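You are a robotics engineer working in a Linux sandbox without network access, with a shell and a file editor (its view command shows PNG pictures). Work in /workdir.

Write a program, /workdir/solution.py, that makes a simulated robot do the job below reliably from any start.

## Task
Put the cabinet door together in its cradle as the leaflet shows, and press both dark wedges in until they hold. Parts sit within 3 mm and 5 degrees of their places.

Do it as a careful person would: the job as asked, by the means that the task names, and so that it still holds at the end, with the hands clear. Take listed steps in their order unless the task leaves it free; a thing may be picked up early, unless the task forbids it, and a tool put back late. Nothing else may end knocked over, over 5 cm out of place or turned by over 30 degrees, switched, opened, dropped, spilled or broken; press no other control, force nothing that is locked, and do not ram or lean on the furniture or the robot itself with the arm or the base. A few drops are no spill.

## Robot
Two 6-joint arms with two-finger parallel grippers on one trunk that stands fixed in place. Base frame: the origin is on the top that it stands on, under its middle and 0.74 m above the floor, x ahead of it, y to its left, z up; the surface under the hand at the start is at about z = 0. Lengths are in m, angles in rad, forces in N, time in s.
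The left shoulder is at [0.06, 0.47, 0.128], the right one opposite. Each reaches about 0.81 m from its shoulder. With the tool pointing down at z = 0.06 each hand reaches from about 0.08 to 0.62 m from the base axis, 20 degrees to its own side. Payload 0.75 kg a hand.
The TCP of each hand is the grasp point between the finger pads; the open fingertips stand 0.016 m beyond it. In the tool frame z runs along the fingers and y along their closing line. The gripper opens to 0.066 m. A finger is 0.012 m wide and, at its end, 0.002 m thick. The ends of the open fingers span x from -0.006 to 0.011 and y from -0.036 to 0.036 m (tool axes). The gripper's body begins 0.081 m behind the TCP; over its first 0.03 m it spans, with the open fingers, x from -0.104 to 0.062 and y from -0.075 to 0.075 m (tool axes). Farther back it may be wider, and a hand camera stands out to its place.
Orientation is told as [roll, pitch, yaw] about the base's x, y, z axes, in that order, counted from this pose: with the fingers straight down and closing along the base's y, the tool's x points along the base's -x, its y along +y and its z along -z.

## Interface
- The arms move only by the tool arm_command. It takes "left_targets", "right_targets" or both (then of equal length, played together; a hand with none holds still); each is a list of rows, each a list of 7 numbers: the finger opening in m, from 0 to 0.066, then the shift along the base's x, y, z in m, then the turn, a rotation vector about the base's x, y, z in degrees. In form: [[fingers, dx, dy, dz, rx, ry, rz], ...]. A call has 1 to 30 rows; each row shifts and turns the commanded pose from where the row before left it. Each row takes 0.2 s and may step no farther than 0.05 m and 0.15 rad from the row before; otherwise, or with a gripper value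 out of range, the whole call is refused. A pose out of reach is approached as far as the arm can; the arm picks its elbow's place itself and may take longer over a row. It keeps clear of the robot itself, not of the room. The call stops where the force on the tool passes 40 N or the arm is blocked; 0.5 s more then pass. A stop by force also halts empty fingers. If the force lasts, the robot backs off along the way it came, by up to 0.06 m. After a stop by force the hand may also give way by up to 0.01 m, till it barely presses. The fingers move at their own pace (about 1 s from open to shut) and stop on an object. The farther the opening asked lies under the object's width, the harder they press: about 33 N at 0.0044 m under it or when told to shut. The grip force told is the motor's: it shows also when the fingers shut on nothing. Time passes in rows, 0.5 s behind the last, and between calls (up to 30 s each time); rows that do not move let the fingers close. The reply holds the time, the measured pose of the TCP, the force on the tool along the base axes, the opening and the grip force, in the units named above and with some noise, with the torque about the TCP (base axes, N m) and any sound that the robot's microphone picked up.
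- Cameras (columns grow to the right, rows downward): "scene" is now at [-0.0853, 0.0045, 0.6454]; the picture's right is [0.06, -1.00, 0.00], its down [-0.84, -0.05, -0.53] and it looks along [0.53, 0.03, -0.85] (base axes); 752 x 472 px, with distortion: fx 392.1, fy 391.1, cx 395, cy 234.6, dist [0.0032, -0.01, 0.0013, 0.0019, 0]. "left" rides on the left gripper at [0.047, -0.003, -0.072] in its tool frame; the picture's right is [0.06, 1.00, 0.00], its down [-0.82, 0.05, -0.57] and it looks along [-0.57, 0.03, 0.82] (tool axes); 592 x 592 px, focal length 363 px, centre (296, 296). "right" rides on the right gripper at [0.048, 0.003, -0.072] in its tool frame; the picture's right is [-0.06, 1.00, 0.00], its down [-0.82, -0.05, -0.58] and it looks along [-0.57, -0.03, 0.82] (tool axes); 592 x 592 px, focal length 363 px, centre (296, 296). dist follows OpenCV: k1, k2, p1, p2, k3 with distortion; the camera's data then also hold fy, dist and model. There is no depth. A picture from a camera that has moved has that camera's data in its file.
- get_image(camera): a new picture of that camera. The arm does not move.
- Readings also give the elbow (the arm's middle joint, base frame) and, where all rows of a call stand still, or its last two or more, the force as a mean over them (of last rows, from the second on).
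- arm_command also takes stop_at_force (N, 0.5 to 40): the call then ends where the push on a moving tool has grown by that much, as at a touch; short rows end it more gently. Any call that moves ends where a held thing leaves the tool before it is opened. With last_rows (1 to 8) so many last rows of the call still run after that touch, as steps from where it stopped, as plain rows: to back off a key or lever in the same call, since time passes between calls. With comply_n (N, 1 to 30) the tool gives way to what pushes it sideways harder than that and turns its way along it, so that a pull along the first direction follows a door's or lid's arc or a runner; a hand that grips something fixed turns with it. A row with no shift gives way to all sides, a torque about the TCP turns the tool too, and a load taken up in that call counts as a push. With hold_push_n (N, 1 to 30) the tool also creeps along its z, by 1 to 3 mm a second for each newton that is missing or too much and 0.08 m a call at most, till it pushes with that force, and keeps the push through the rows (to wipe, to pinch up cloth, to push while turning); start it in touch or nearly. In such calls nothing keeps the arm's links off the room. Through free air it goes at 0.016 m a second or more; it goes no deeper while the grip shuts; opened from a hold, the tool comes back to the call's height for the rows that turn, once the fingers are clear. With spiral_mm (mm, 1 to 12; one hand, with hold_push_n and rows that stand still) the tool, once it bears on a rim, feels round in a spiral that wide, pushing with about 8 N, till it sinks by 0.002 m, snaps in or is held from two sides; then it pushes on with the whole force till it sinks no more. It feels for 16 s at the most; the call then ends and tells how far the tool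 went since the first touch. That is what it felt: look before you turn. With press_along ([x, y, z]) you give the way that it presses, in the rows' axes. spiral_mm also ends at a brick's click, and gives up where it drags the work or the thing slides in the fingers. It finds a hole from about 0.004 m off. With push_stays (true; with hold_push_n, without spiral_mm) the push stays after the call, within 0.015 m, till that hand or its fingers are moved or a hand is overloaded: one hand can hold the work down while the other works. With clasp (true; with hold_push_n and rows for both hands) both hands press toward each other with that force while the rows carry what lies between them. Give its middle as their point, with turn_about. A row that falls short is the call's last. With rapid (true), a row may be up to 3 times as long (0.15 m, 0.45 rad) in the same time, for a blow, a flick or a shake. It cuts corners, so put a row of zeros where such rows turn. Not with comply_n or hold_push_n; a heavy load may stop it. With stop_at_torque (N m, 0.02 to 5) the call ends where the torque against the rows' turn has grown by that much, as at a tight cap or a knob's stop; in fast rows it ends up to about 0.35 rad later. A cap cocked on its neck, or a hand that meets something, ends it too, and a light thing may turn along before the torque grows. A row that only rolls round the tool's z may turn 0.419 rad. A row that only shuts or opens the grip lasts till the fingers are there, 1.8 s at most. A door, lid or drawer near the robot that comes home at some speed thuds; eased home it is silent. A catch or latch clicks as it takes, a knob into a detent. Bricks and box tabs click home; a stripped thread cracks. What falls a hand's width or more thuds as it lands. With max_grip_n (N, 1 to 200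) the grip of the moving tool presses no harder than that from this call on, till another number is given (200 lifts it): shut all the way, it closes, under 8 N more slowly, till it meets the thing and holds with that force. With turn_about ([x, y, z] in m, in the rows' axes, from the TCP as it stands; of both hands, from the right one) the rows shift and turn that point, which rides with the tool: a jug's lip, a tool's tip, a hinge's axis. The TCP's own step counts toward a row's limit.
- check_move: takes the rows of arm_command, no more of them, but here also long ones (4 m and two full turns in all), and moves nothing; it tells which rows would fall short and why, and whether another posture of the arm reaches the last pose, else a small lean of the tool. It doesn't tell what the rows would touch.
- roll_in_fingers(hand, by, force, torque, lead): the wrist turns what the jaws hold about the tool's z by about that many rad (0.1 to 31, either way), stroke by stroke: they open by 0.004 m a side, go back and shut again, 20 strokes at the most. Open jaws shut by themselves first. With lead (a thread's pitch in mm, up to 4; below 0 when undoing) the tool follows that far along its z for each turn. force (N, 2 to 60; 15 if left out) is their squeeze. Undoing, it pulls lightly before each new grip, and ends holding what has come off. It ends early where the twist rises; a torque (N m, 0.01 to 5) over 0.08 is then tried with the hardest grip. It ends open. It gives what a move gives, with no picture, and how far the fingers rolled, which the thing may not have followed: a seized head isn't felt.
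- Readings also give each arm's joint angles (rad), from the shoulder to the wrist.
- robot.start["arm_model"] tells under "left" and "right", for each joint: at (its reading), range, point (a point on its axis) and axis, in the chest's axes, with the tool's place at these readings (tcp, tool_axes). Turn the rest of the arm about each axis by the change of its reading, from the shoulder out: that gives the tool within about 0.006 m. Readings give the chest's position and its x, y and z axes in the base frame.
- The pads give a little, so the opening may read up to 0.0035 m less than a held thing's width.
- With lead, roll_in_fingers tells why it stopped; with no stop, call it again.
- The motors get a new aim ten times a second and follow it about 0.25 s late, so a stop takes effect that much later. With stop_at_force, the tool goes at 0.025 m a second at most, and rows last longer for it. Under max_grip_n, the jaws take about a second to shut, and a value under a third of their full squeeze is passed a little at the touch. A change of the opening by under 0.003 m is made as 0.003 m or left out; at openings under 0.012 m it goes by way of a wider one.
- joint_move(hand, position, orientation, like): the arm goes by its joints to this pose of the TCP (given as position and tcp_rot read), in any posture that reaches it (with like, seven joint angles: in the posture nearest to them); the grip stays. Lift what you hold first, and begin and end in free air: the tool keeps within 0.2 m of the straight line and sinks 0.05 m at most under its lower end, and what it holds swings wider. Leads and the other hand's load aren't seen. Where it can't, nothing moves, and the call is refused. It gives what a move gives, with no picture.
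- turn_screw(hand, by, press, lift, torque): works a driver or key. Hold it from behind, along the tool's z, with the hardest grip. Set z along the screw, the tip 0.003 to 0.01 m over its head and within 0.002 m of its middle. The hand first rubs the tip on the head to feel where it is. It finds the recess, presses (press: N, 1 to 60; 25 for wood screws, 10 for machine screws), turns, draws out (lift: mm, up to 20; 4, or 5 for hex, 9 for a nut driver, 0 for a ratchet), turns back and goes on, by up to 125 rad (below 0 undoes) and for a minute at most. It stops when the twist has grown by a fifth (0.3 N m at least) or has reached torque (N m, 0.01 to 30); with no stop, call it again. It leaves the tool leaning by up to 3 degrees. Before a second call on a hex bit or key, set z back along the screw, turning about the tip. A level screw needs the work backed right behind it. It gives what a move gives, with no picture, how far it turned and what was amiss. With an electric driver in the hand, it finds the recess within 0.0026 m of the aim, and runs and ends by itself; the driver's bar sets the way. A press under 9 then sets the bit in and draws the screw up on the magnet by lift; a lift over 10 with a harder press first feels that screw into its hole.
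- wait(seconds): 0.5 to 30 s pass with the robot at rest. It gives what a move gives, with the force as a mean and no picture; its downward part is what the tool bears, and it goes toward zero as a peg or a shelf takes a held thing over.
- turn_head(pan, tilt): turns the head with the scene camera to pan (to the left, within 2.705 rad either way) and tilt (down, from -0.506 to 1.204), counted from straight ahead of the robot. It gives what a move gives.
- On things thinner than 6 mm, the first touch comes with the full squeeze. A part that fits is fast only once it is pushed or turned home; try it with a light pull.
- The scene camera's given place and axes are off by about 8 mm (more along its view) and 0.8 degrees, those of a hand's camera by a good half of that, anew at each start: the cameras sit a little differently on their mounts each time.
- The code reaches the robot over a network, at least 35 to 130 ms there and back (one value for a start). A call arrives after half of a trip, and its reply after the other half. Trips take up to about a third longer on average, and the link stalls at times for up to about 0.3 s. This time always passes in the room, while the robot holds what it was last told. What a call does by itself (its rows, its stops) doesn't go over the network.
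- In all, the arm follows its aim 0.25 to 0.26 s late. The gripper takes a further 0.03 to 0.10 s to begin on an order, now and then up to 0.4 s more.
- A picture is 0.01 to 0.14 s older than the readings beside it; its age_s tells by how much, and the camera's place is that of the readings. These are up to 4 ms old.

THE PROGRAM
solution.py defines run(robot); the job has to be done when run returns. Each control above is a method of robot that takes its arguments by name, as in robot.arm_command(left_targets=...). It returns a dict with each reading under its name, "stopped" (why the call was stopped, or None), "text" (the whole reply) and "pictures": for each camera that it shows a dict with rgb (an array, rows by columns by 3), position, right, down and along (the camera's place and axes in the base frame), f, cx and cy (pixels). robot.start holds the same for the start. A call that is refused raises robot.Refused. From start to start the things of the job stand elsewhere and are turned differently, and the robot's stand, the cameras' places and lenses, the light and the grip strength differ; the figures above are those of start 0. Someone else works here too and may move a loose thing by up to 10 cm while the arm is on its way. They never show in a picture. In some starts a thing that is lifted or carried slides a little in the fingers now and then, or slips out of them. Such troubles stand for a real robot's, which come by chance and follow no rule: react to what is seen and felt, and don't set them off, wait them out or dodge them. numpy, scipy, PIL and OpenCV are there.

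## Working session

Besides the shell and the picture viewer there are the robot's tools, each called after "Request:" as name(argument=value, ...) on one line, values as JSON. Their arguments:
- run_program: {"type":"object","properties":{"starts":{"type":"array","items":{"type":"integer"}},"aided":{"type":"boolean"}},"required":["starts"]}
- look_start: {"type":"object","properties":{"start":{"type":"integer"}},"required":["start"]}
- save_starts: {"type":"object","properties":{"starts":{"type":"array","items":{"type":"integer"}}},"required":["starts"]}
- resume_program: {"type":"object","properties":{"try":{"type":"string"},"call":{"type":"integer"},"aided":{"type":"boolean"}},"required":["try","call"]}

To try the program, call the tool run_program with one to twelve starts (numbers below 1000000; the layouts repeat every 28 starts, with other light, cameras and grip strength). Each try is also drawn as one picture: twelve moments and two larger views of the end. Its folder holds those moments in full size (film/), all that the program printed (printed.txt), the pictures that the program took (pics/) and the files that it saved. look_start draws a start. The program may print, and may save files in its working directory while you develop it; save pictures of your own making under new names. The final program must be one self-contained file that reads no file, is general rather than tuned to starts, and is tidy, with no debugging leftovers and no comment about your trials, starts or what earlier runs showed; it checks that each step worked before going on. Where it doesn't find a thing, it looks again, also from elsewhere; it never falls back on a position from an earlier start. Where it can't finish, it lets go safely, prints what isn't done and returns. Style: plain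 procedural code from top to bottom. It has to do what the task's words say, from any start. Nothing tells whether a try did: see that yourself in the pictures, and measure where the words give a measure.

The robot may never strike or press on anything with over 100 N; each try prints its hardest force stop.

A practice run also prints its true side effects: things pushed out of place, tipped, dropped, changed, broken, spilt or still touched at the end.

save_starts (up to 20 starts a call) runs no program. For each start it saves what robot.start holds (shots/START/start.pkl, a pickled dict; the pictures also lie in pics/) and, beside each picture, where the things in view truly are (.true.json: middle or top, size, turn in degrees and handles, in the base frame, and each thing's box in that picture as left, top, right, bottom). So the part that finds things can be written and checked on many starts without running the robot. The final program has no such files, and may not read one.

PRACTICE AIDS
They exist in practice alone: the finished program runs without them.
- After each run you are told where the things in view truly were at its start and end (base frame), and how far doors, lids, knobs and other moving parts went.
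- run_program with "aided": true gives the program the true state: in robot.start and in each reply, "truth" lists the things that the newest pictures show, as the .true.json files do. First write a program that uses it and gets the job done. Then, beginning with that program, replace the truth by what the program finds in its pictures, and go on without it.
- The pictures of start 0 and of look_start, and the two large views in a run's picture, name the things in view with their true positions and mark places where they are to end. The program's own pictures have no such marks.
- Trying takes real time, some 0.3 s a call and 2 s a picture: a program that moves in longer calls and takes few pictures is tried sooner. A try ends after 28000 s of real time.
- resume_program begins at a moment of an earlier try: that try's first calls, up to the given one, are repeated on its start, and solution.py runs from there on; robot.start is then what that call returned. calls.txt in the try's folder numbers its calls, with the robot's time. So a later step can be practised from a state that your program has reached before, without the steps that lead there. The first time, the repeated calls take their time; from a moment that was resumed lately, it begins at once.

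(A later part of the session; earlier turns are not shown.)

```bash
cd /workdir; cat src/a_base.py src/b_kin.py src/c_shapes.py
```

```text
"""Puts the cabinet door together in its cradle and presses the two wedges in.

The cradle and the racks are found first. Every later picture is fitted to
their edges, which calibrates both arms as the work goes on. Each part is then
found, picked up, measured in the hand, handed over where that gives a better
hold, steered into its place and checked there.

Poses are 4 x 4 matrices in the base frame. A part's own axes are x through
its thickness, y along the door and z upward, as it sits in the finished door.
"""
import cv2
import numpy as np
from scipy.spatial import ConvexHull
from scipy.spatial.transform import Rotation

HANDS = ("left", "right")
OTHER = {"left": "right", "right": "left"}
OPEN = 0.066


# ---------------------------------------------------------------- poses

def rotation(vector):
    return cv2.Rodrigues(np.asarray(vector, float))[0]


def pose(axes=np.eye(3), place=(0, 0, 0)):
    result = np.eye(4)
    result[:3, :3] = axes
    result[:3, 3] = place
    return result


def shift(x=0.0, y=0.0, z=0.0):
    return pose(place=(x, y, z))


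def turn(x=0.0, y=0.0, z=0.0):
    return pose(rotation((x, y, z)))


def inverse(frame):
    return pose(frame[:3, :3].T, -frame[:3, :3].T @ frame[:3, 3])


def apply(frame, points):
    return np.asarray(points) @ frame[:3, :3].T + frame[:3, 3]


def nudged(frame, change):
    """The frame shifted by change[:3] and turned about its origin by change[3:]."""
    return pose(rotation(change[3:]) @ frame[:3, :3], frame[:3, 3] + change[:3])


def difference(goal, frame):
    """The change that nudges frame onto goal."""
    spin = Rotation.from_matrix(goal[:3, :3] @ frame[:3, :3].T).as_rotvec()
    return np.r_[goal[:3, 3] - frame[:3, 3], spin]


def length(vector):
    return float(np.linalg.norm(vector))


def unit(vector):
    return np.asarray(vector, float) / length(vector)


def spread_of(place, angle):
    """Covariance of a pose that is known to so many metres and radians."""
    return np.diag(np.r_[np.ones(3) * place, np.ones(3) * angle] ** 2)


def carried_to(origin, point):
    """Maps a small change of a body, told at origin, to the same change told at point."""
    result = np.eye(6)
    result[:3, 3:] = np.cross(np.eye(3), point - origin).T
    return result


# ---------------------------------------------------------------- arms

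SIDE = {"left": -1.0, "right": 1.0}
SHOULDER = {"left": np.array([0.06, 0.47, 0.128]), "right": np.array([0.06, -0.47, 0.128])}
UPPER_ARM = np.array([0.06, 0.0, 0.3])
FOREARM, WRIST = 0.3, 0.1997
JOINT_AXIS = (2, 1, 1, 2, 1, 2)
LOWEST = np.array([-2.95, -1.7, 0.42, -2.95, -1.75, -2.95])
HIGHEST = np.array([2.95, 1.15, 3.0, 2.95, 2.12, 2.95])
TOOL_DOWN = np.diag([-1.0, 1.0, -1.0])

# An arm's errors: its base (shift, turn), its six joint zeros, its camera's mount (shift, turn).
ERROR_SPREAD = np.r_[[0.010] * 3, [0.015] * 3, 0.01, 0.012, 0.012, 0.045, 0.035, 0.045,
                     [0.005] * 3, [0.008] * 3]
NO_ERRORS = np.zeros(18)


def about(axis, angles):
    """Rotations about one of the three axes, for an array of angles."""
    result = np.zeros(np.shape(angles) + (3, 3))
    i, j = (axis + 1) % 3, (axis + 2) % 3
    result[..., axis, axis] = 1
    result[..., i, i] = result[..., j, j] = np.cos(angles)
    result[..., j, i] = np.sin(angles)
    result[..., i, j] = -np.sin(angles)
    return result


def links(hand, joints, errors):
    """Axes and origins of the six links; the last one has its origin at the TCP."""
    joints = np.asarray(joints) + errors[6:12]
    axes = rotation(errors[3:6])
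    origin = SHOULDER[hand] + errors[:3] + np.zeros(joints.shape[:-1] + (3,))
    all_axes, origins = [], []
    for k, axis in enumerate(JOINT_AXIS):
        if k == 2:
            origin = origin + axes @ UPPER_ARM
        if k in (3, 5):
            origin = origin + axes[..., 2] * (FOREARM if k == 3 else WRIST)
        axes = axes @ about(axis, joints[..., k] * (SIDE[hand] if axis == 2 else 1))
        all_axes.append(axes)
        origins.append(origin)
    return all_axes, origins


def tool_pose(hand, joints, errors):
    axes, origins = links(hand, joints, errors)
    return pose(axes[5], origins[5])


def postures(hand, tools, errors):
    """Joint readings for an array of tool poses, with the wrist either way round; NaN if none."""
    base = rotation(errors[3:6])
    wrist = (tools[..., :3, 3] - WRIST * tools[..., :3, 2] - SHOULDER[hand] - errors[:3]) @ base
    upper, lean = length(UPPER_ARM), np.arctan2(UPPER_ARM[0], UPPER_ARM[2])
    reach = np.linalg.norm(wrist, axis=-1)
    reach = np.where((reach < upper + FOREARM - 0.004) & (reach > 0.1), reach, np.nan)
    waist = np.arctan2(wrist[..., 1], wrist[..., 0])
    rise = (np.arctan2(np.hypot(wrist[..., 0], wrist[..., 1]), wrist[..., 2])
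            - np.arccos((upper ** 2 + reach ** 2 - FOREARM ** 2) / (2 * upper * reach)))
    bend = np.arccos((reach ** 2 - upper ** 2 - FOREARM ** 2) / (2 * upper * FOREARM))
    rest = np.swapaxes(base @ about(2, waist) @ about(1, rise + bend), -1, -2) @ tools[..., :3, :3]
    result = []
    for way in (1, -1):
        joints = np.stack([
            SIDE[hand] * waist, rise - lean, bend + lean,
            SIDE[hand] * np.arctan2(way * rest[..., 1, 2], way * rest[..., 0, 2]),
            way * np.arccos(np.clip(rest[..., 2, 2], -1, 1)),
            SIDE[hand] * np.arctan2(way * rest[..., 2, 1], -way * rest[..., 2, 0])], -1) - errors[6:12]
        joints[~((joints > LOWEST) & (joints < HIGHEST)).all(-1)] = np.nan
        result.append(joints)
    return np.array(result)


def joint_slopes(hand, axes, origins, point):
    """How a frame at this point of the hand shifts and turns with each joint."""
    lines = np.array([axes[k][:, axis] * (SIDE[hand] if axis == 2 else 1) for k, axis in enumerate(JOINT_AXIS)])
    return np.c_[np.cross(lines, point - np.array(origins)), lines].T


def camera_model(arm, joints):
    """The hand camera's pose at these readings, and how it changes with the arm's errors."""
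    hand, errors = arm["hand"], arm["errors"]
    axes, origins = links(hand, joints, errors)
    camera = pose(axes[5], origins[5]) @ nudged(arm["mount"], errors[12:])
    slope = np.zeros((6, 18))
    slope[:, :6] = carried_to(origins[0], camera[:3, 3])
    slope[:, 6:12] = joint_slopes(hand, axes, origins, camera[:3, 3])
    slope[:3, 12:15] = slope[3:, 15:] = axes[5]
    return camera, slope


def calibrate(arm):
    """Fits the arm's errors to all the camera poses that its pictures have given."""
    for round_ in range(5):
        weight = np.diag(ERROR_SPREAD ** -2.0)
        pull = -weight @ arm["errors"]
        for joints, seen, trust in arm["sightings"]:
            camera, slope = camera_model(arm, joints)
            miss = difference(seen, camera)
            trust = trust / (1 + (miss @ trust @ miss / 60 if round_ > 1 else 0))
            weight += slope.T @ trust @ slope
            pull += slope.T @ trust @ miss
        arm["doubt"] = np.linalg.inv(weight)
        arm["errors"] = arm["errors"] + arm["doubt"] @ pull


# ---------------------------------------------------------------- shapes

UNKNOWN, TABLE, GREY, WOOD, RED, BROWN, WHITE, PAPER, ROBOT = range(9)
TABLE_AREA = np.array([[-0.12, -0.57], [0.74, 0.59]])

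PITCH = 0.15            # from one mortise to the next
STILE_TOP = 0.057       # of the lower stile
RAIL_BODY, RAIL_END = 0.06, 0.104
RAIL_HEIGHT = STILE_TOP + RAIL_BODY
PANEL_HEIGHT = 0.116
UPPER_HEIGHT = RAIL_HEIGHT + RAIL_BODY + 0.0225
DOOR_TOP = UPPER_HEIGHT + 0.0225
WEDGE_END = 0.024
RAILS = ("rail", "end rail", "middle rail")


def box(x0, x1, y0, y1, z0, z1):
    """Corners of a box given in millimetres."""
    return np.unique([[x, y, z] for x in (x0, x1) for y in (y0, y1) for z in (z0, z1)], axis=0) / 1000


def block(x, y, z0, z1):
    return box(-x, x, -y, y, z0, z1)


def slotted(x, y, z0, z1, slot, ends, floor=None):
    """A bar along y with slots through it, between pairs of ends, and perhaps a groove."""
    ends = [-y, *ends, y]
    return ([box(-x, -slot, -y, y, z0, z1), box(slot, x, -y, y, z0, z1)]
            + [box(-slot, slot, a, b, *(floor or (z0, z1))) for a, b in zip(ends[::2], ends[1::2])])


def drum(radius, z0, z1, x=0.0):
    angles = (np.arange(8) + 0.5) * np.pi / 4
    return np.array([[x + radius * np.cos(a), radius * np.sin(a), z]
                     for a in angles for z in (z0, z1)]) / 1000


def solid_of(solids, material, dots=()):
    """What the ray caster needs of a union of convex solids."""
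    planes = [np.unique(np.round(ConvexHull(solid).equations, 6) + 0.0, axis=0) for solid in solids]
    most = max(map(len, planes))
    corners = np.vstack(solids)
    return {"solids": solids, "material": material, "dots": np.reshape(dots, (-1, 3)) / 1000,
            "planes": np.array([np.vstack([p] + [p[:1]] * (most - len(p))) for p in planes]),
            "low": corners.min(0), "high": corners.max(0),
            "boxes": np.array([[solid.min(0), solid.max(0)] for solid in solids])}


def within(shape, points, margin=0.0):
    planes = shape["planes"]
    return ((np.einsum("sfk,pk->psf", planes[..., :3], points) + planes[..., 3]).max(2) < margin).any(1)


def shape_of(solids, material, dots=()):
    """A solid with points along its edges, for fitting, and over its skin, for finding."""
    shape = solid_of(solids, material, dots)
    points, ways = [], []
    for solid, planes in zip(solids, shape["planes"]):
        planes = np.unique(planes, axis=0)
        on = np.abs(solid @ planes[:, :3].T + planes[:, 3]) < 3e-6
        for i, j in zip(*np.triu_indices(len(solid), 1)):
            span = length(solid[i] - solid[j])
            if (on[i] & on[j]).sum() >= 2 and span > 0.003:
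                count = max(2, round(min(span, np.sqrt(span * 0.03)) / 0.002))
                steps = 0.0008 + (span - 0.0016) * (np.arange(count) + 0.5) / count
                way = (solid[i] - solid[j]) / span
                points.append(solid[j] + steps[:, None] * way)
                ways.append(np.tile(way, (count, 1)))
    points, ways = np.vstack(points), np.vstack(ways)
    across = np.cross(ways, [0.53, 0.31, 0.79])
    across /= np.linalg.norm(across, axis=1)[:, None]
    buried = sum(within(shape, points + 1e-4 * (np.cos(a) * across + np.sin(a) * np.cross(ways, across)))
                 for a in (np.arange(48) + 0.37) * np.pi / 24)
    true_edge = (np.abs(buried - 24) > 1.5) & (buried < 47)
    ring = np.array([[np.cos(a), np.sin(a), 0] for a in np.arange(10) * np.pi / 5])
    shape["points"] = np.vstack([points[true_edge]] + [dot + 0.0038 * ring for dot in shape["dots"]])
    shape["ways"] = np.vstack([ways[true_edge]] + [np.cross([0, 0, 1], ring)] * len(shape["dots"]))
    rim = 0.004 + 0.1 * np.median(shape["high"] - shape["low"])
    cloud = np.random.default_rng(0).uniform(shape["low"] - rim, shape["high"] + rim, (12000, 3))
    shape["skin"] = cloud[within(shape, cloud) & ~within(shape, cloud, -0.004)][:120]
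    shape["halo"] = cloud[within(shape, cloud, rim) & ~within(shape, cloud, 0.003)][:120]
    return shape


def rail_solids(core):
    """A rail whose wood between the two lips spans core; the rest is groove."""
    tenons = [np.vstack([block(3.75, 13.5, 60 * end, 101.2 * end), block(1.85, 11.6, 104 * end, 104 * end)])
              for end in (-1, 1)]
    lips = [box(4 * face, 10 * face, -22.5, 22.5, -60, 60) for face in (-1, 1)]
    return lips + [box(-4, 4, *core, -60, 60)] + tenons


def make_shapes():
    mortises = [middle + side for middle in (-150, 0, 150) for side in (-13.75, 13.75)]
    cradle = [box(-36, -10, -220, 220, 0, 36), box(10, 36, -220, 220, 0, 36), block(10, 200, 0, 12),
              box(-10, 10, 200, 220, 0, 36), box(-10, 10, -220, -200, 0, 36)]
    rail_rack = slotted(25, 105, 0, 46.4, 4.1, [m + s for m in (-75, 0, 75) for s in (-14, 14)])
    panel_rack = slotted(75, 55, 0, 49, 61, [-40.3, -23.7, 23.7, 40.3])
    panel = [np.vstack([block(3.4, 56.5, -64, 64), block(0.6, 60.5, -68, 68)]),
             np.vstack([block(3.4, 49.2, -56.7, 56.7), block(8, 32.5, -40, 40)])]
    leaflet = np.vstack([block(96, 210, 0, 0), box(60, 66, -210, 210, 265, 265)])
    return {
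        "cradle": shape_of(cradle, GREY, [(x, y, 36) for x in (-24, 24) for y in (-190, 0, 190)]),
        "lower stile": shape_of(slotted(10, 200, 12, 57, 4, mortises, (12, 48)), WOOD),
        "rail rack": shape_of([solid[:, [1, 0, 2]] for solid in rail_rack], WOOD),
        "panel rack": shape_of([solid[:, [1, 0, 2]] for solid in panel_rack], WOOD),
        "wedge block": shape_of([block(17, 45, 0, 21)], WOOD),
        "leaflet": shape_of([leaflet], PAPER),
        "racks": shape_of([block(10, 200, 36, 57), box(-85, 125, 275, 325, 0, 46),
                           box(-5, 105, -405, -255, 0, 49), box(-82, -48, -355, -265, 0, 21)], WOOD),
        "rail": shape_of(rail_solids((-22.5, 22.5)), WOOD),
        "end rail": shape_of(rail_solids((-22.5, 13.5)), WOOD),
        "middle rail": shape_of(rail_solids((-13.5, 13.5)), WOOD),
        "panel": shape_of(panel, RED),
        "upper stile": shape_of(slotted(10, 200, -22.5, 22.5, 4, [-174.3, *mortises[1:5], 174.3],
                                        (-13.5, 22.5)), WOOD),
        "wedge": shape_of([np.vstack([block(3.7, 6, 24, 24), block(3.7, 3, -24, -24)])], BROWN),
        "finger": solid_of([np.vstack([box(2, 8, -0.5, 3, 17, 17), box(-26, 28, 4, 25, -46, -53),
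                                       box(-21, 22, 4, 26, -76, -76)])], ROBOT),
        "gripper": solid_of([box(-22, 23, -76, 76, -101, -74), box(-39, 23, -20, 20, -136, -74),
                             box(39, 63, -11, 11, -93, -72), box(-130, -39, -24, 28, -140, -92)], ROBOT),
        "wrist": solid_of([block(26, 28, -25, 66)], ROBOT),
        "forearm": solid_of([block(30, 45, -35, 90), block(20, 22, 90, 190), block(27, 35, 190, 320)], ROBOT),
        "upper arm": solid_of([block(32, 55, -35, 70), block(20, 22, 70, 310),
                               box(-20, 90, -45, 45, 268, 332)], ROBOT),
        "arm base": solid_of([drum(112, 0, 12), drum(62, 0, 150), box(-230, 0, -60, 60, 0, 70)], ROBOT),
        "pole": solid_of([drum(50, 0, 45), block(35, 30, 45, 130),
                          np.vstack([block(22, 20, 130, 130), box(-170, -120, -20, 20, 420, 420)])], ROBOT),
        "head": solid_of([box(-200, -40, -80, 80, 440, 720)], ROBOT),
    }


SHAPES = make_shapes()

# Where the racks stand beside the cradle, and where they hold the panels and wedges.
JIG = {"cradle": (0, 0), "lower stile": (0, 0), "rail rack": (0.02, 0.30),
       "panel rack": (0.05, -0.33), "wedge block": (-0.065, -0.31)}
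STOCK = {"panel 1": ("panel rack", (-0.031, 0, 0.074)), "panel 2": ("panel rack", (0.033, 0, 0.074)),
         "wedge 1": ("wedge block", (0, 0.022, 0.028)), "wedge 2": ("wedge block", (0, -0.022, 0.028))}
STANDS = [(SHAPES["pole"], pose())] + [(SHAPES["arm base"], shift(*SHOULDER[hand][:2])) for hand in HANDS]


def hand_bodies(tool, opening):
    finger = shift(y=opening / 2)
    return [(SHAPES["finger"], tool @ finger), (SHAPES["finger"], tool @ np.diag([1, -1, 1, 1]) @ finger),
            (SHAPES["gripper"], tool)]


def arm_bodies(arm, joints=None):
    """The arm, as it stands now or in the given posture, as shapes with their poses."""
    axes, origins = links(arm["hand"], arm["joints"] if joints is None else joints, arm["errors"])
    limbs = [(SHAPES[name], pose(axes[k], origins[k])) for name, k in (("wrist", 4), ("forearm", 2), ("upper arm", 1))]
    return hand_bodies(pose(axes[5], origins[5]), arm["width"]) + limbs
```

```bash
cd /workdir; cat src/d_see.py
```

```text
# ---------------------------------------------------------------- pictures

def cast(bodies, eye, rays):
    """Depth, material, surface normal and body number of what each ray meets first."""
    depth = np.where(rays[:, 2] < -1e-6, -eye[2] / np.minimum(rays[:, 2], -1e-6), 9.0)
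    ground = (eye + rays * depth[:, None])[:, :2]
    on_table = (depth < 5) & ((ground > TABLE_AREA[0]) & (ground < TABLE_AREA[1])).all(1)
    material = np.where(on_table, TABLE, UNKNOWN)
    normal = np.tile([0.0, 0.0, 1.0], (len(rays), 1))
    owner = np.full(len(rays), -1)
    for number, (shape, frame) in enumerate(bodies):
        start, ways = (eye - frame[:3, 3]) @ frame[:3, :3], rays @ frame[:3, :3] + 1e-12
        one, two = (shape["low"] - start) / ways, (shape["high"] - start) / ways
        near, far = np.minimum(one, two).max(1), np.maximum(one, two).min(1)
        met = np.nonzero((near <= far) & (far > 0) & (near < depth))[0]
        if not len(met):
            continue
        planes = shape["planes"]
        slope = (ways[met] @ planes[..., :3].reshape(-1, 3).T).reshape(len(met), *planes.shape[:2])
        slope[np.abs(slope) < 1e-12] = 1e-12
        cuts = -(planes[..., :3] @ start + planes[..., 3]) / slope
        entries = np.where(slope < 0, cuts, -9)
        face, entry = entries.argmax(2), entries.max(2)
        entry[(entry > np.where(slope > 0, cuts, 9).min(2)) | (entry <= 0)] = 99
        solid = entry.argmin(1)
        rows = np.nonzero(entry.min(1) < depth[met])[0]
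        met, solid = met[rows], solid[rows]
        depth[met], material[met], owner[met] = entry[rows, solid], shape["material"], number
        normal[met] = planes[solid, face[rows, solid], :3] @ frame[:3, :3].T
        for dot in shape["dots"]:
            material[met[np.linalg.norm(start + ways[met] * depth[met, None] - dot, axis=1) < 0.0038]] = WHITE
    return depth, material, normal, owner


def view_of(picture):
    """A picture without lens distortion, with its camera's told pose."""
    rgb, focus = picture["rgb"], picture["f"]
    centre = np.array([picture["cx"], picture["cy"]]) - 0.5
    if picture.get("dist") is not None:
        lens = np.array([[focus, 0, centre[0]], [0, picture.get("fy", focus), centre[1]], [0, 0, 1]])
        ideal = np.array([[focus, 0, centre[0]], [0, focus, centre[1]], [0, 0, 1]])
        maps = cv2.initUndistortRectifyMap(lens, np.array(picture["dist"], float), None, ideal,
                                           rgb.shape[1::-1], cv2.CV_32FC1)
        rgb = cv2.remap(rgb, *maps, cv2.INTER_CUBIC, borderMode=cv2.BORDER_REPLICATE)
    u, _, v = np.linalg.svd(np.array([picture["right"], picture["down"], picture["along"]]).T)
    return {"image": cv2.GaussianBlur(rgb.astype(np.float32), (0, 0), 0.6), "focus": focus, "centre": centre,
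            "size": np.array(rgb.shape[1::-1]), "pose": pose(u @ v, picture["position"]), "robot": []}


def project(view, points):
    seen = (points - view["pose"][:3, 3]) @ view["pose"][:3, :3]
    return seen[..., :2] / np.maximum(seen[..., 2:], 1e-4) * view["focus"] + view["centre"], seen[..., 2]


def rays_of(view, pixels):
    return np.c_[(pixels - view["centre"]) / view["focus"], np.ones(len(pixels))] @ view["pose"][:3, :3].T


def look_through(view, bodies, pixels):
    return cast(bodies + view["robot"], view["pose"][:3, 3], rays_of(view, pixels))


def in_frame(view, pixels, depth):
    return (depth > 0.02) & ((pixels > 3) & (pixels < view["size"] - 4)).all(-1)


def colours_at(view, pixels):
    column, row = np.clip(np.round(pixels).astype(int), 0, view["size"] - 1).T
    return view["image"][row, column]


def table_colour(view, bodies):
    """Logarithm of the bare table's colour in this view, or None if too little of it shows."""
    pixels = np.mgrid[8:view["size"][0]:16, 8:view["size"][1]:16].reshape(2, -1).T.astype(float)
    colours = np.log(colours_at(view, pixels[look_through(view, bodies, pixels)[1] == TABLE]) + 4)
    if len(colours) < 80:
        return None
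    warmth, light = colours[:, 0] - colours[:, 2], colours.mean(1)
    alike = (np.abs(warmth - warmth[:, None]) < 0.07) & (np.abs(light - light[:, None]) < 0.15)
    return np.median(colours[alike[alike.sum(1).argmax()]], 0)


# Per material: least and most warmth and redness against the table's colour, and its brightness.
LOOKS = np.array([[-9, 9, -9, 9, 0.5], [-0.3, 0.11, -9, 9, 0.62], [0.06, 0.36, -9, 9, 0.42],
                  [0.37, 9, -9, 0.145, 0.85], [0.6, 9, 0.17, 9, 0.55], [0.45, 9, 0.125, 0.23, 0.3],
                  [0.05, 0.45, -9, 9, 1.1], [0.07, 0.36, -9, 9, 1.1], [-9, 9, -9, 9, 0.15]])


def off_colour(view, colours, material):
    """How far these colours lie outside the material's range; not above zero if within it."""
    tint = np.log(colours + 4) - view["table"]
    warmth = tint[..., 0] - tint[..., 2]
    redness = tint[..., 0] - tint[..., 1] - 0.33 * warmth
    looks = np.moveaxis(LOOKS[material], -1, 0)
    glare = np.where(colours[..., 0] > 247, 0.3, 0.0)
    return np.maximum(np.maximum(looks[0] - warmth - glare, warmth - looks[1]),
                      np.maximum(looks[2] - redness - glare, redness - looks[3]))


# ---------------------------------------------------------------- fitting edges

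def edge_samples(view, bodies, numbers, gap):
    """Points about gap pixels apart on those edges of the numbered bodies that should show."""
    points = np.vstack([apply(bodies[n][1], bodies[n][0]["points"]) for n in numbers])
    ways = np.vstack([bodies[n][0]["ways"] @ bodies[n][1][:3, :3].T for n in numbers])
    pixels, depth = project(view, points)
    along = (project(view, points + 1e-4 * ways)[0] - pixels) / 1e-4
    scale = np.linalg.norm(along, axis=1)
    kept = np.nonzero(in_frame(view, pixels, depth) & (scale * depth > 0.15 * view["focus"])
                      & (np.arange(len(points)) * 0.618034 % 1 < scale * 0.002 / gap))[0]
    kept = kept[look_through(view, bodies, pixels[kept])[0] > depth[kept] - 4e-4]
    across = along[kept, ::-1] * [1, -1] / scale[kept, None]
    far, sides, normal, _ = look_through(view, bodies, np.vstack([pixels[kept] - 1.3 * across,
                                                                  pixels[kept] + 1.3 * across]))
    far, sides, normal = far.reshape(2, -1), sides.reshape(2, -1), normal.reshape(2, -1, 3)
    light = np.log(LOOKS[sides, 4] * (0.62 + 0.38 * np.maximum(normal[..., 2], -0.5)))
    flat = ((sides[0] == sides[1]) & ((normal[0] * normal[1]).sum(1) > 0.98)
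            & (np.abs(far[0] - far[1]) < 0.003 + 0.01 * depth[kept]))
    shows = ~flat & ~((sides == ROBOT) & (far < depth[kept] + 0.003)).any(0)
    step = np.where((sides != UNKNOWN).all(0), light[1] - light[0], 0)
    return {"points": points[kept][shows], "pixels": pixels[kept][shows], "depth": depth[kept][shows],
            "across": across[shows], "sides": sides[:, shows], "step": step[shows]}


def edge_slopes(view, samples, centre):
    """Pixels that each sample moves across its edge as the body is nudged about centre."""
    ray = (samples["pixels"] - view["centre"]) / view["focus"]
    pull = np.c_[samples["across"], -(samples["across"] * ray).sum(1)] * view["focus"] / samples["depth"][:, None]
    pull = pull @ view["pose"][:3, :3].T
    return np.c_[pull, np.cross(samples["points"] - centre, pull)]


def edges_near(view, samples, reach):
    """Offsets and worths of the likeliest picture edges within reach pixels of each sample."""
    steps = np.arange(-2 * reach - 5, 2 * reach + 6) * 0.5
    line = samples["pixels"][:, None] + steps[:, None] * samples["across"][:, None]
    colours = 0
    for aside in (-1.5, 0, 1.5):
        spots = (line + aside * (samples["across"][:, ::-1] * [-1, 1])[:, None]).astype(np.float32)
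        colours = colours + cv2.remap(view["image"], spots[..., 0], spots[..., 1], cv2.INTER_LINEAR,
                                      borderMode=cv2.BORDER_REPLICATE) / 3
    light = colours.mean(2)
    change = colours[:, 6:-2] - colours[:, 2:-6]
    contrast = np.sqrt((change ** 2).mean(2))
    strength = contrast / (np.maximum(light[:, :-8], light[:, 8:]) * 0.7 + 45)
    worth = strength / (strength + 0.08) * np.clip(strength / 0.04 - 0.5, 0, 1)
    for side, part in zip(samples["sides"], (np.s_[:, :-8], np.s_[:, 8:])):
        wrong = off_colour(view, colours[part], side[:, None]) - 2 / (light[part] + 3)
        worth *= np.clip(1 - wrong / 0.15, 0.05, 1)
    shaded = (samples["sides"][0] == samples["sides"][1]) | (samples["sides"] == WHITE).any(0)
    reverse = (np.abs(samples["step"]) > 0.25)[:, None] & (change.mean(2) * samples["step"][:, None] < 0)
    worth *= np.where(reverse, np.where(shaded, 0.3, 0.7)[:, None], 1)
    before, here, after = contrast[:, :-2], contrast[:, 1:-1], contrast[:, 2:]
    worth = worth[:, 1:-1] * ((here >= before) & (here > after))
    offsets = steps[5:-5] + 0.25 * np.clip((before - after) / np.minimum(before - 2 * here + after, -1e-6), -1, 1)
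    best = np.argsort(-worth, axis=1)[:, :3 + reach // 10]
    return np.take_along_axis(offsets, best, 1), np.take_along_axis(worth, best, 1)


def best_change(slopes, offsets, worth, root, reach, rng):
    """Anneals toward the change, among those that root allows, that puts most samples on edges."""
    moves = (slopes @ root).astype(np.float32)
    steps = np.arange(-2 * reach, 2 * reach + 1, dtype=np.float32) * 0.5
    gaps = (steps[None, None] - offsets.T[..., None].astype(np.float32)) ** 2
    rows = np.arange(len(moves)) * len(steps)
    tries = np.vstack([np.zeros(6), rng.normal(size=(1500, 6)) * rng.uniform(0.5, 1.3, (1500, 1))])
    stiffness = moves.T @ moves / len(moves)
    width = max(np.sqrt(np.trace(stiffness)) / 3, 1.0)
    while True:
        table = (np.exp(gaps * np.float32(-0.5 / width ** 2)) * worth.T[..., None]).max(0).ravel()
        scatter = np.linalg.cholesky(np.linalg.inv(stiffness / (0.6 * width) ** 2 + 4 * np.eye(6)))
        for _ in range(2):
            cells = np.clip((tries.astype(np.float32) @ moves.T * 2 + 2 * reach + 0.5).astype(int), 0, 4 * reach)
            best = tries[np.argsort(0.002 * (tries ** 2).sum(1) - table[cells + rows].mean(1))[:40]]
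            tries = np.vstack([best, np.repeat(best, 12, 0)
                               + rng.normal(size=(480, 6)) @ scatter.T * rng.uniform(0.2, 1, (480, 1))])
        if width <= 1:
            return root @ best[0]
        width = max(width * 0.65, 1.0)


def align(gather, start, doubt, rng):
    """Fits a pose to picture edges. gather(pose, gap) lists (view, samples, slopes) for that pose.

    Gives the pose, the weight of what was seen, and the share of the outline that was found.
    """
    frame, root, prior = start, np.linalg.cholesky(doubt), np.linalg.inv(doubt)
    unseen = {"pose": start, "weight": np.zeros((6, 6)), "support": 0.0, "worth": 0.0, "count": 0}
    for share, width in ((1, 0), (0.35, 0), (0, 2.5), (0, 1.4), (0, 1)):
        seen = [item for item in gather(frame, 8 if share else 3) if len(item[2])]
        if sum(len(item[2]) for item in seen) < 8:
            return unseen
        slopes = np.vstack([item[2] for item in seen])
        blur = np.sqrt(((slopes @ root * share) ** 2).sum(1).mean())
        if share and blur < 1.2:
            continue
        reach = int(min(90, 3 * blur + 5))
        offsets, worth = map(np.vstack, zip(*(edges_near(view, samples, reach) for view, samples, _ in seen)))
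        if share:
            frame = nudged(frame, best_change(slopes, offsets, worth, root * share, reach, rng))
            continue
        nearest = (worth * np.exp(-0.5 * (offsets / width) ** 2)).argmax(1)[:, None]
        offsets, worth = np.take_along_axis(offsets, nearest, 1)[:, 0], np.take_along_axis(worth, nearest, 1)[:, 0]
        change = np.zeros(6)
        for _ in range(4):
            trust = worth / (1 + ((offsets - slopes @ change) / (0.5 * width)) ** 2) ** 2
            weight = slopes.T @ (slopes * trust[:, None])
            change = np.linalg.solve(weight + prior, slopes.T @ (trust * offsets) - prior @ difference(frame, start))
        frame = nudged(frame, change)
    worth = worth * (np.abs(offsets - slopes @ change) < 1.2)
    sides = np.hstack([item[1]["sides"] for item in seen])
    outline = (sides[0] != sides[1]) & (sides != UNKNOWN).all(0)
    return {"pose": frame, "weight": weight, "worth": float(worth.mean()), "count": int(outline.sum()),
            "support": float((worth[outline] > 0.2).sum() / (outline.sum() + 3))}


def fit_camera(view, fixed, others, start, doubt, rng):
    """Fits the view's pose to the fixed bodies."""
    def gather(frame, gap):
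        moved = {**view, "pose": frame}
        samples = edge_samples(moved, fixed + others, range(len(fixed)), gap)
        return [(moved, samples, -edge_slopes(moved, samples, frame[:3, 3]))]
    return align(gather, start, doubt, rng)


def fit_body(views, shape, others, start, doubt, rng):
    """Fits one body's pose to several views."""
    def gather(frame, gap):
        each = [edge_samples(view, [(shape, frame)] + others, [0], gap) for view in views]
        return [(view, samples, edge_slopes(view, samples, frame[:3, 3])) for view, samples in zip(views, each)]
    return align(gather, start, doubt, rng)


def sharpness(view, body, others):
    """The weight with which this view would fix the body's pose, going by the edges that should show."""
    samples = edge_samples(view, [body] + others, [0], 3)
    slopes, sides = edge_slopes(view, samples, body[1][:3, 3]), samples["sides"]
    worth = np.where(sides[0] == sides[1], np.clip(np.abs(samples["step"]), 0.03, 0.4), 0.7)
    return slopes.T @ (slopes * np.where((sides == UNKNOWN).any(0), 0.15, worth)[:, None])


def showing(view, points, others):
    """Which of the points lie in the picture and are not hidden."""
    pixels, depth = project(view, points)
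    shown = in_frame(view, pixels, depth)
    shown[shown] = look_through(view, others, pixels[shown])[0] > depth[shown] - 0.002
    return shown


def clearest(views, body, others, count):
    """The views that show the body best, from directions that differ."""
    ways = np.array([view["pose"][:3, 3] - body[1][:3, 3] for view in views])
    far = np.linalg.norm(ways, axis=1)
    points = apply(body[1], body[0]["skin"][:40])
    worth = np.array([showing(view, points, others).mean() for view in views]) ** 2 / far ** 0.5
    ways = ways / far[:, None]
    chosen = []
    while len(chosen) < count and worth.max() > 0:
        chosen.append(views[worth.argmax()])
        worth = worth * np.minimum(np.linalg.norm(ways - ways[worth.argmax()], axis=1) / 0.6, 1)
    return chosen


# ---------------------------------------------------------------- finding loose things

def silhouette(view, bodies):
    mask = np.zeros(view["size"][::-1], np.uint8)
    for shape, frame in bodies:
        for solid in shape["solids"]:
            pixels, depth = project(view, apply(frame, solid))
            if depth.max() > 0.01 and depth.min() > -0.01:
                corners = cv2.convexHull(np.clip(pixels, -20000, 20000).round().astype(np.int32))
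                cv2.fillConvexPoly(mask, corners, 1)
    return cv2.dilate(mask, np.ones((3, 3), np.uint8)) > 0


def evidence(view, material, known):
    """Per pixel: 1 for the material where nothing known explains it, -2 where it can't be, else about 0."""
    image = view["image"]
    bare = off_colour(view, image, TABLE) <= 0
    match = off_colour(view, image, material) <= 0
    if material in (GREY, PAPER):
        match &= (np.log(image + 4).mean(2) > view["table"].mean() + 0.1) == (material == PAPER)
    coarse = np.mgrid[2:view["size"][0]:4, 2:view["size"][1]:4].T
    ground = cast([], view["pose"][:3, 3], rays_of(view, coarse.reshape(-1, 2)))[1].reshape(coarse.shape[:2])
    ground = cv2.resize(ground, tuple(view["size"].tolist()), interpolation=cv2.INTER_NEAREST) == TABLE
    same = [body for body in known if body[0]["material"] in (material, PAPER)]
    result = np.where(bare, -2.0, 0.3 if material in (GREY, PAPER) else -0.5).astype(np.float32)
    result[silhouette(view, known)] = 0
    result[match] = ((ground | (material == PAPER)) & ~silhouette(view, same))[match]
    result[silhouette(view, view["robot"])] = 0
    result[[0, -1]] = result[:, [0, -1]] = 0
    return result


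def votes(views, maps, points):
    """Each view's evidence for these points."""
    result = []
    for view, found in zip(views, maps):
        seen = (points - view["pose"][:3, 3].astype(np.float32)) @ view["pose"][:3, :3].astype(np.float32)
        pixels = seen[..., :2] * (view["focus"] / np.maximum(seen[..., 2:], 1e-3)) + (view["centre"] + 0.5)
        pixels = np.clip(pixels, 0, view["size"] - 1).astype(np.int32)
        result.append(found[pixels[..., 1], pixels[..., 0]])
    return np.array(result)


def agreement(ballots):
    return ballots.sum(0) / ((ballots != 0).sum(0) + 0.15 * len(ballots))


def likely_poses(views, shape, known, upright, count, rng):
    """Different poses in which the shape fills the unexplained patches of its colour."""
    maps = [evidence(view, shape["material"], known) for view in views]
    seeds = []
    for view, found in zip(views, maps):
        pixels = np.argwhere(found == 1)[:, ::-1]
        rays = rays_of(view, pixels[rng.permutation(len(pixels))[:2000]])
        rays = rays[rays[:, 2] < -0.1]
        heights = rng.uniform(0.003, 0.03, len(rays)) * rng.choice([1, 1, 1, 3, 8], len(rays))
        seeds.append(view["pose"][:3, 3] + rays * ((heights - view["pose"][2, 3]) / rays[:, 2])[:, None])
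    seeds = np.vstack(seeds).astype(np.float32)
    seeds = seeds[((seeds[:, :2] > TABLE_AREA[0]) & (seeds[:, :2] < TABLE_AREA[1])).all(1)]
    seeds = seeds[agreement(votes(views, maps, seeds)) > 0.5]
    if not len(seeds):
        return []
    size = shape["high"] - shape["low"]
    corners = np.vstack(shape["solids"])
    rests = [np.eye(3)] if upright else [rotation((0, np.pi / 2, 0)), rotation((np.pi / 2, 0, 0)), np.eye(3)]
    rests = np.array([rest for rest in rests if upright or np.abs(rest[2] @ size) < 0.15])
    total = 4000
    leans = (rng.random((total, 1)) < 0.4) & (not upright)
    axes = (Rotation.from_rotvec(rng.normal(size=(total, 3)) * [0.2, 0.2, 0] * leans).as_matrix()
            @ about(2, rng.uniform(-1, 1, total) * (1.2 if upright else np.pi)) @ rests[rng.integers(len(rests), size=total)])
    places = seeds[rng.integers(len(seeds), size=total)] - np.einsum(
        "nij,nj->ni", axes, shape["skin"][rng.integers(len(shape["skin"]), size=total)] * 0.6)
    places[:, 2] *= (rng.random(total) < 0.4) & (not upright)
    family = np.arange(total)
    rounds = 16
    for step, keep, samples in zip(np.geomspace(1, 0.08, rounds), np.geomspace(100, 16, rounds).astype(int),
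                                   np.geomspace(30, 120, rounds).astype(int)):
        places[:, 2] = np.maximum(places[:, 2], -(axes[:, 2] @ corners.T).min(1))
        points = np.vstack([shape["skin"][:samples], shape["halo"][:samples]])
        ballots = votes(views, maps, (points @ np.swapaxes(axes, 1, 2) + places[:, None]).astype(np.float32))
        score = agreement(ballots[..., :samples]).mean(1) + 0.4 * (ballots[..., samples:].min(0) < 0).mean(1)
        score -= ((places[:, :2] < TABLE_AREA[0]) | (places[:, :2] > TABLE_AREA[1])).any(1)
        order = np.argsort(-score)
        chosen = []
        for index in order[np.sort(np.unique(family[order], return_index=True)[1])]:
            alike = np.abs(np.einsum("nij,ij->nj", axes[chosen], axes[index])).min(1, initial=1) > 0.96
            if not (alike & (np.linalg.norm(places[chosen] - places[index], axis=1) < 0.1 * size.max())).any():
                chosen.append(index)
            if len(chosen) == keep:
                break
        best = [(pose(axes[index], places[index]), score[index]) for index in chosen[:count]]
        family = np.repeat(np.arange(len(chosen)), 20)
        axes, places = axes[chosen][family], places[chosen][family]
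        change = rng.normal(size=(len(family), 6)) * step * (rng.random((len(family), 6)) < 0.45)
        change[::20] = 0
        slide = np.einsum("nij,nj->ni", axes, change[:, :3] * (0.15 * size + 0.008))
        spin = np.einsum("nij,nj->ni", axes, change[:, 3:] * 0.03 / (np.sqrt(size @ size - size ** 2) + 0.04))
        level = (rng.random(len(family)) < 0.4) | upright
        slide[level, 2] = spin[level, :2] = 0
        axes, places = Rotation.from_rotvec(spin).as_matrix() @ axes, places + slide
    return best


def own_spread(frame, place, angle):
    """Like spread_of, with the doubts given along the frame's own axes."""
    axes = np.kron(np.eye(2), frame[:3, :3])
    return axes @ spread_of(place, angle) @ axes.T


def find(views, shape, known, rng, upright=False):
    """The best fit of the shape to the things in these views that are not yet known, or None."""
    size = shape["high"] - shape["low"]
    lever = np.sqrt(size @ size - size ** 2)
    best = None
    for frame, score in likely_poses(views, shape, known, upright, 6, rng):
        chosen = clearest(views, (shape, frame), known, 4)
        if score < 0.2 or (best and score < best["score"] - 0.15) or not chosen:
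            break
        for share in (1, 0.5):
            doubt = own_spread(frame, share * (0.004 + 0.03 * size), share * 0.012 / (lever + 0.02))
            found = fit_body(chosen, shape, known, frame, doubt, rng)
            frame = found["pose"]
        found.update(score=score, merit=found["support"] + found["worth"] + score)
        if not best or found["merit"] > best["merit"]:
            best = found
    return best
```

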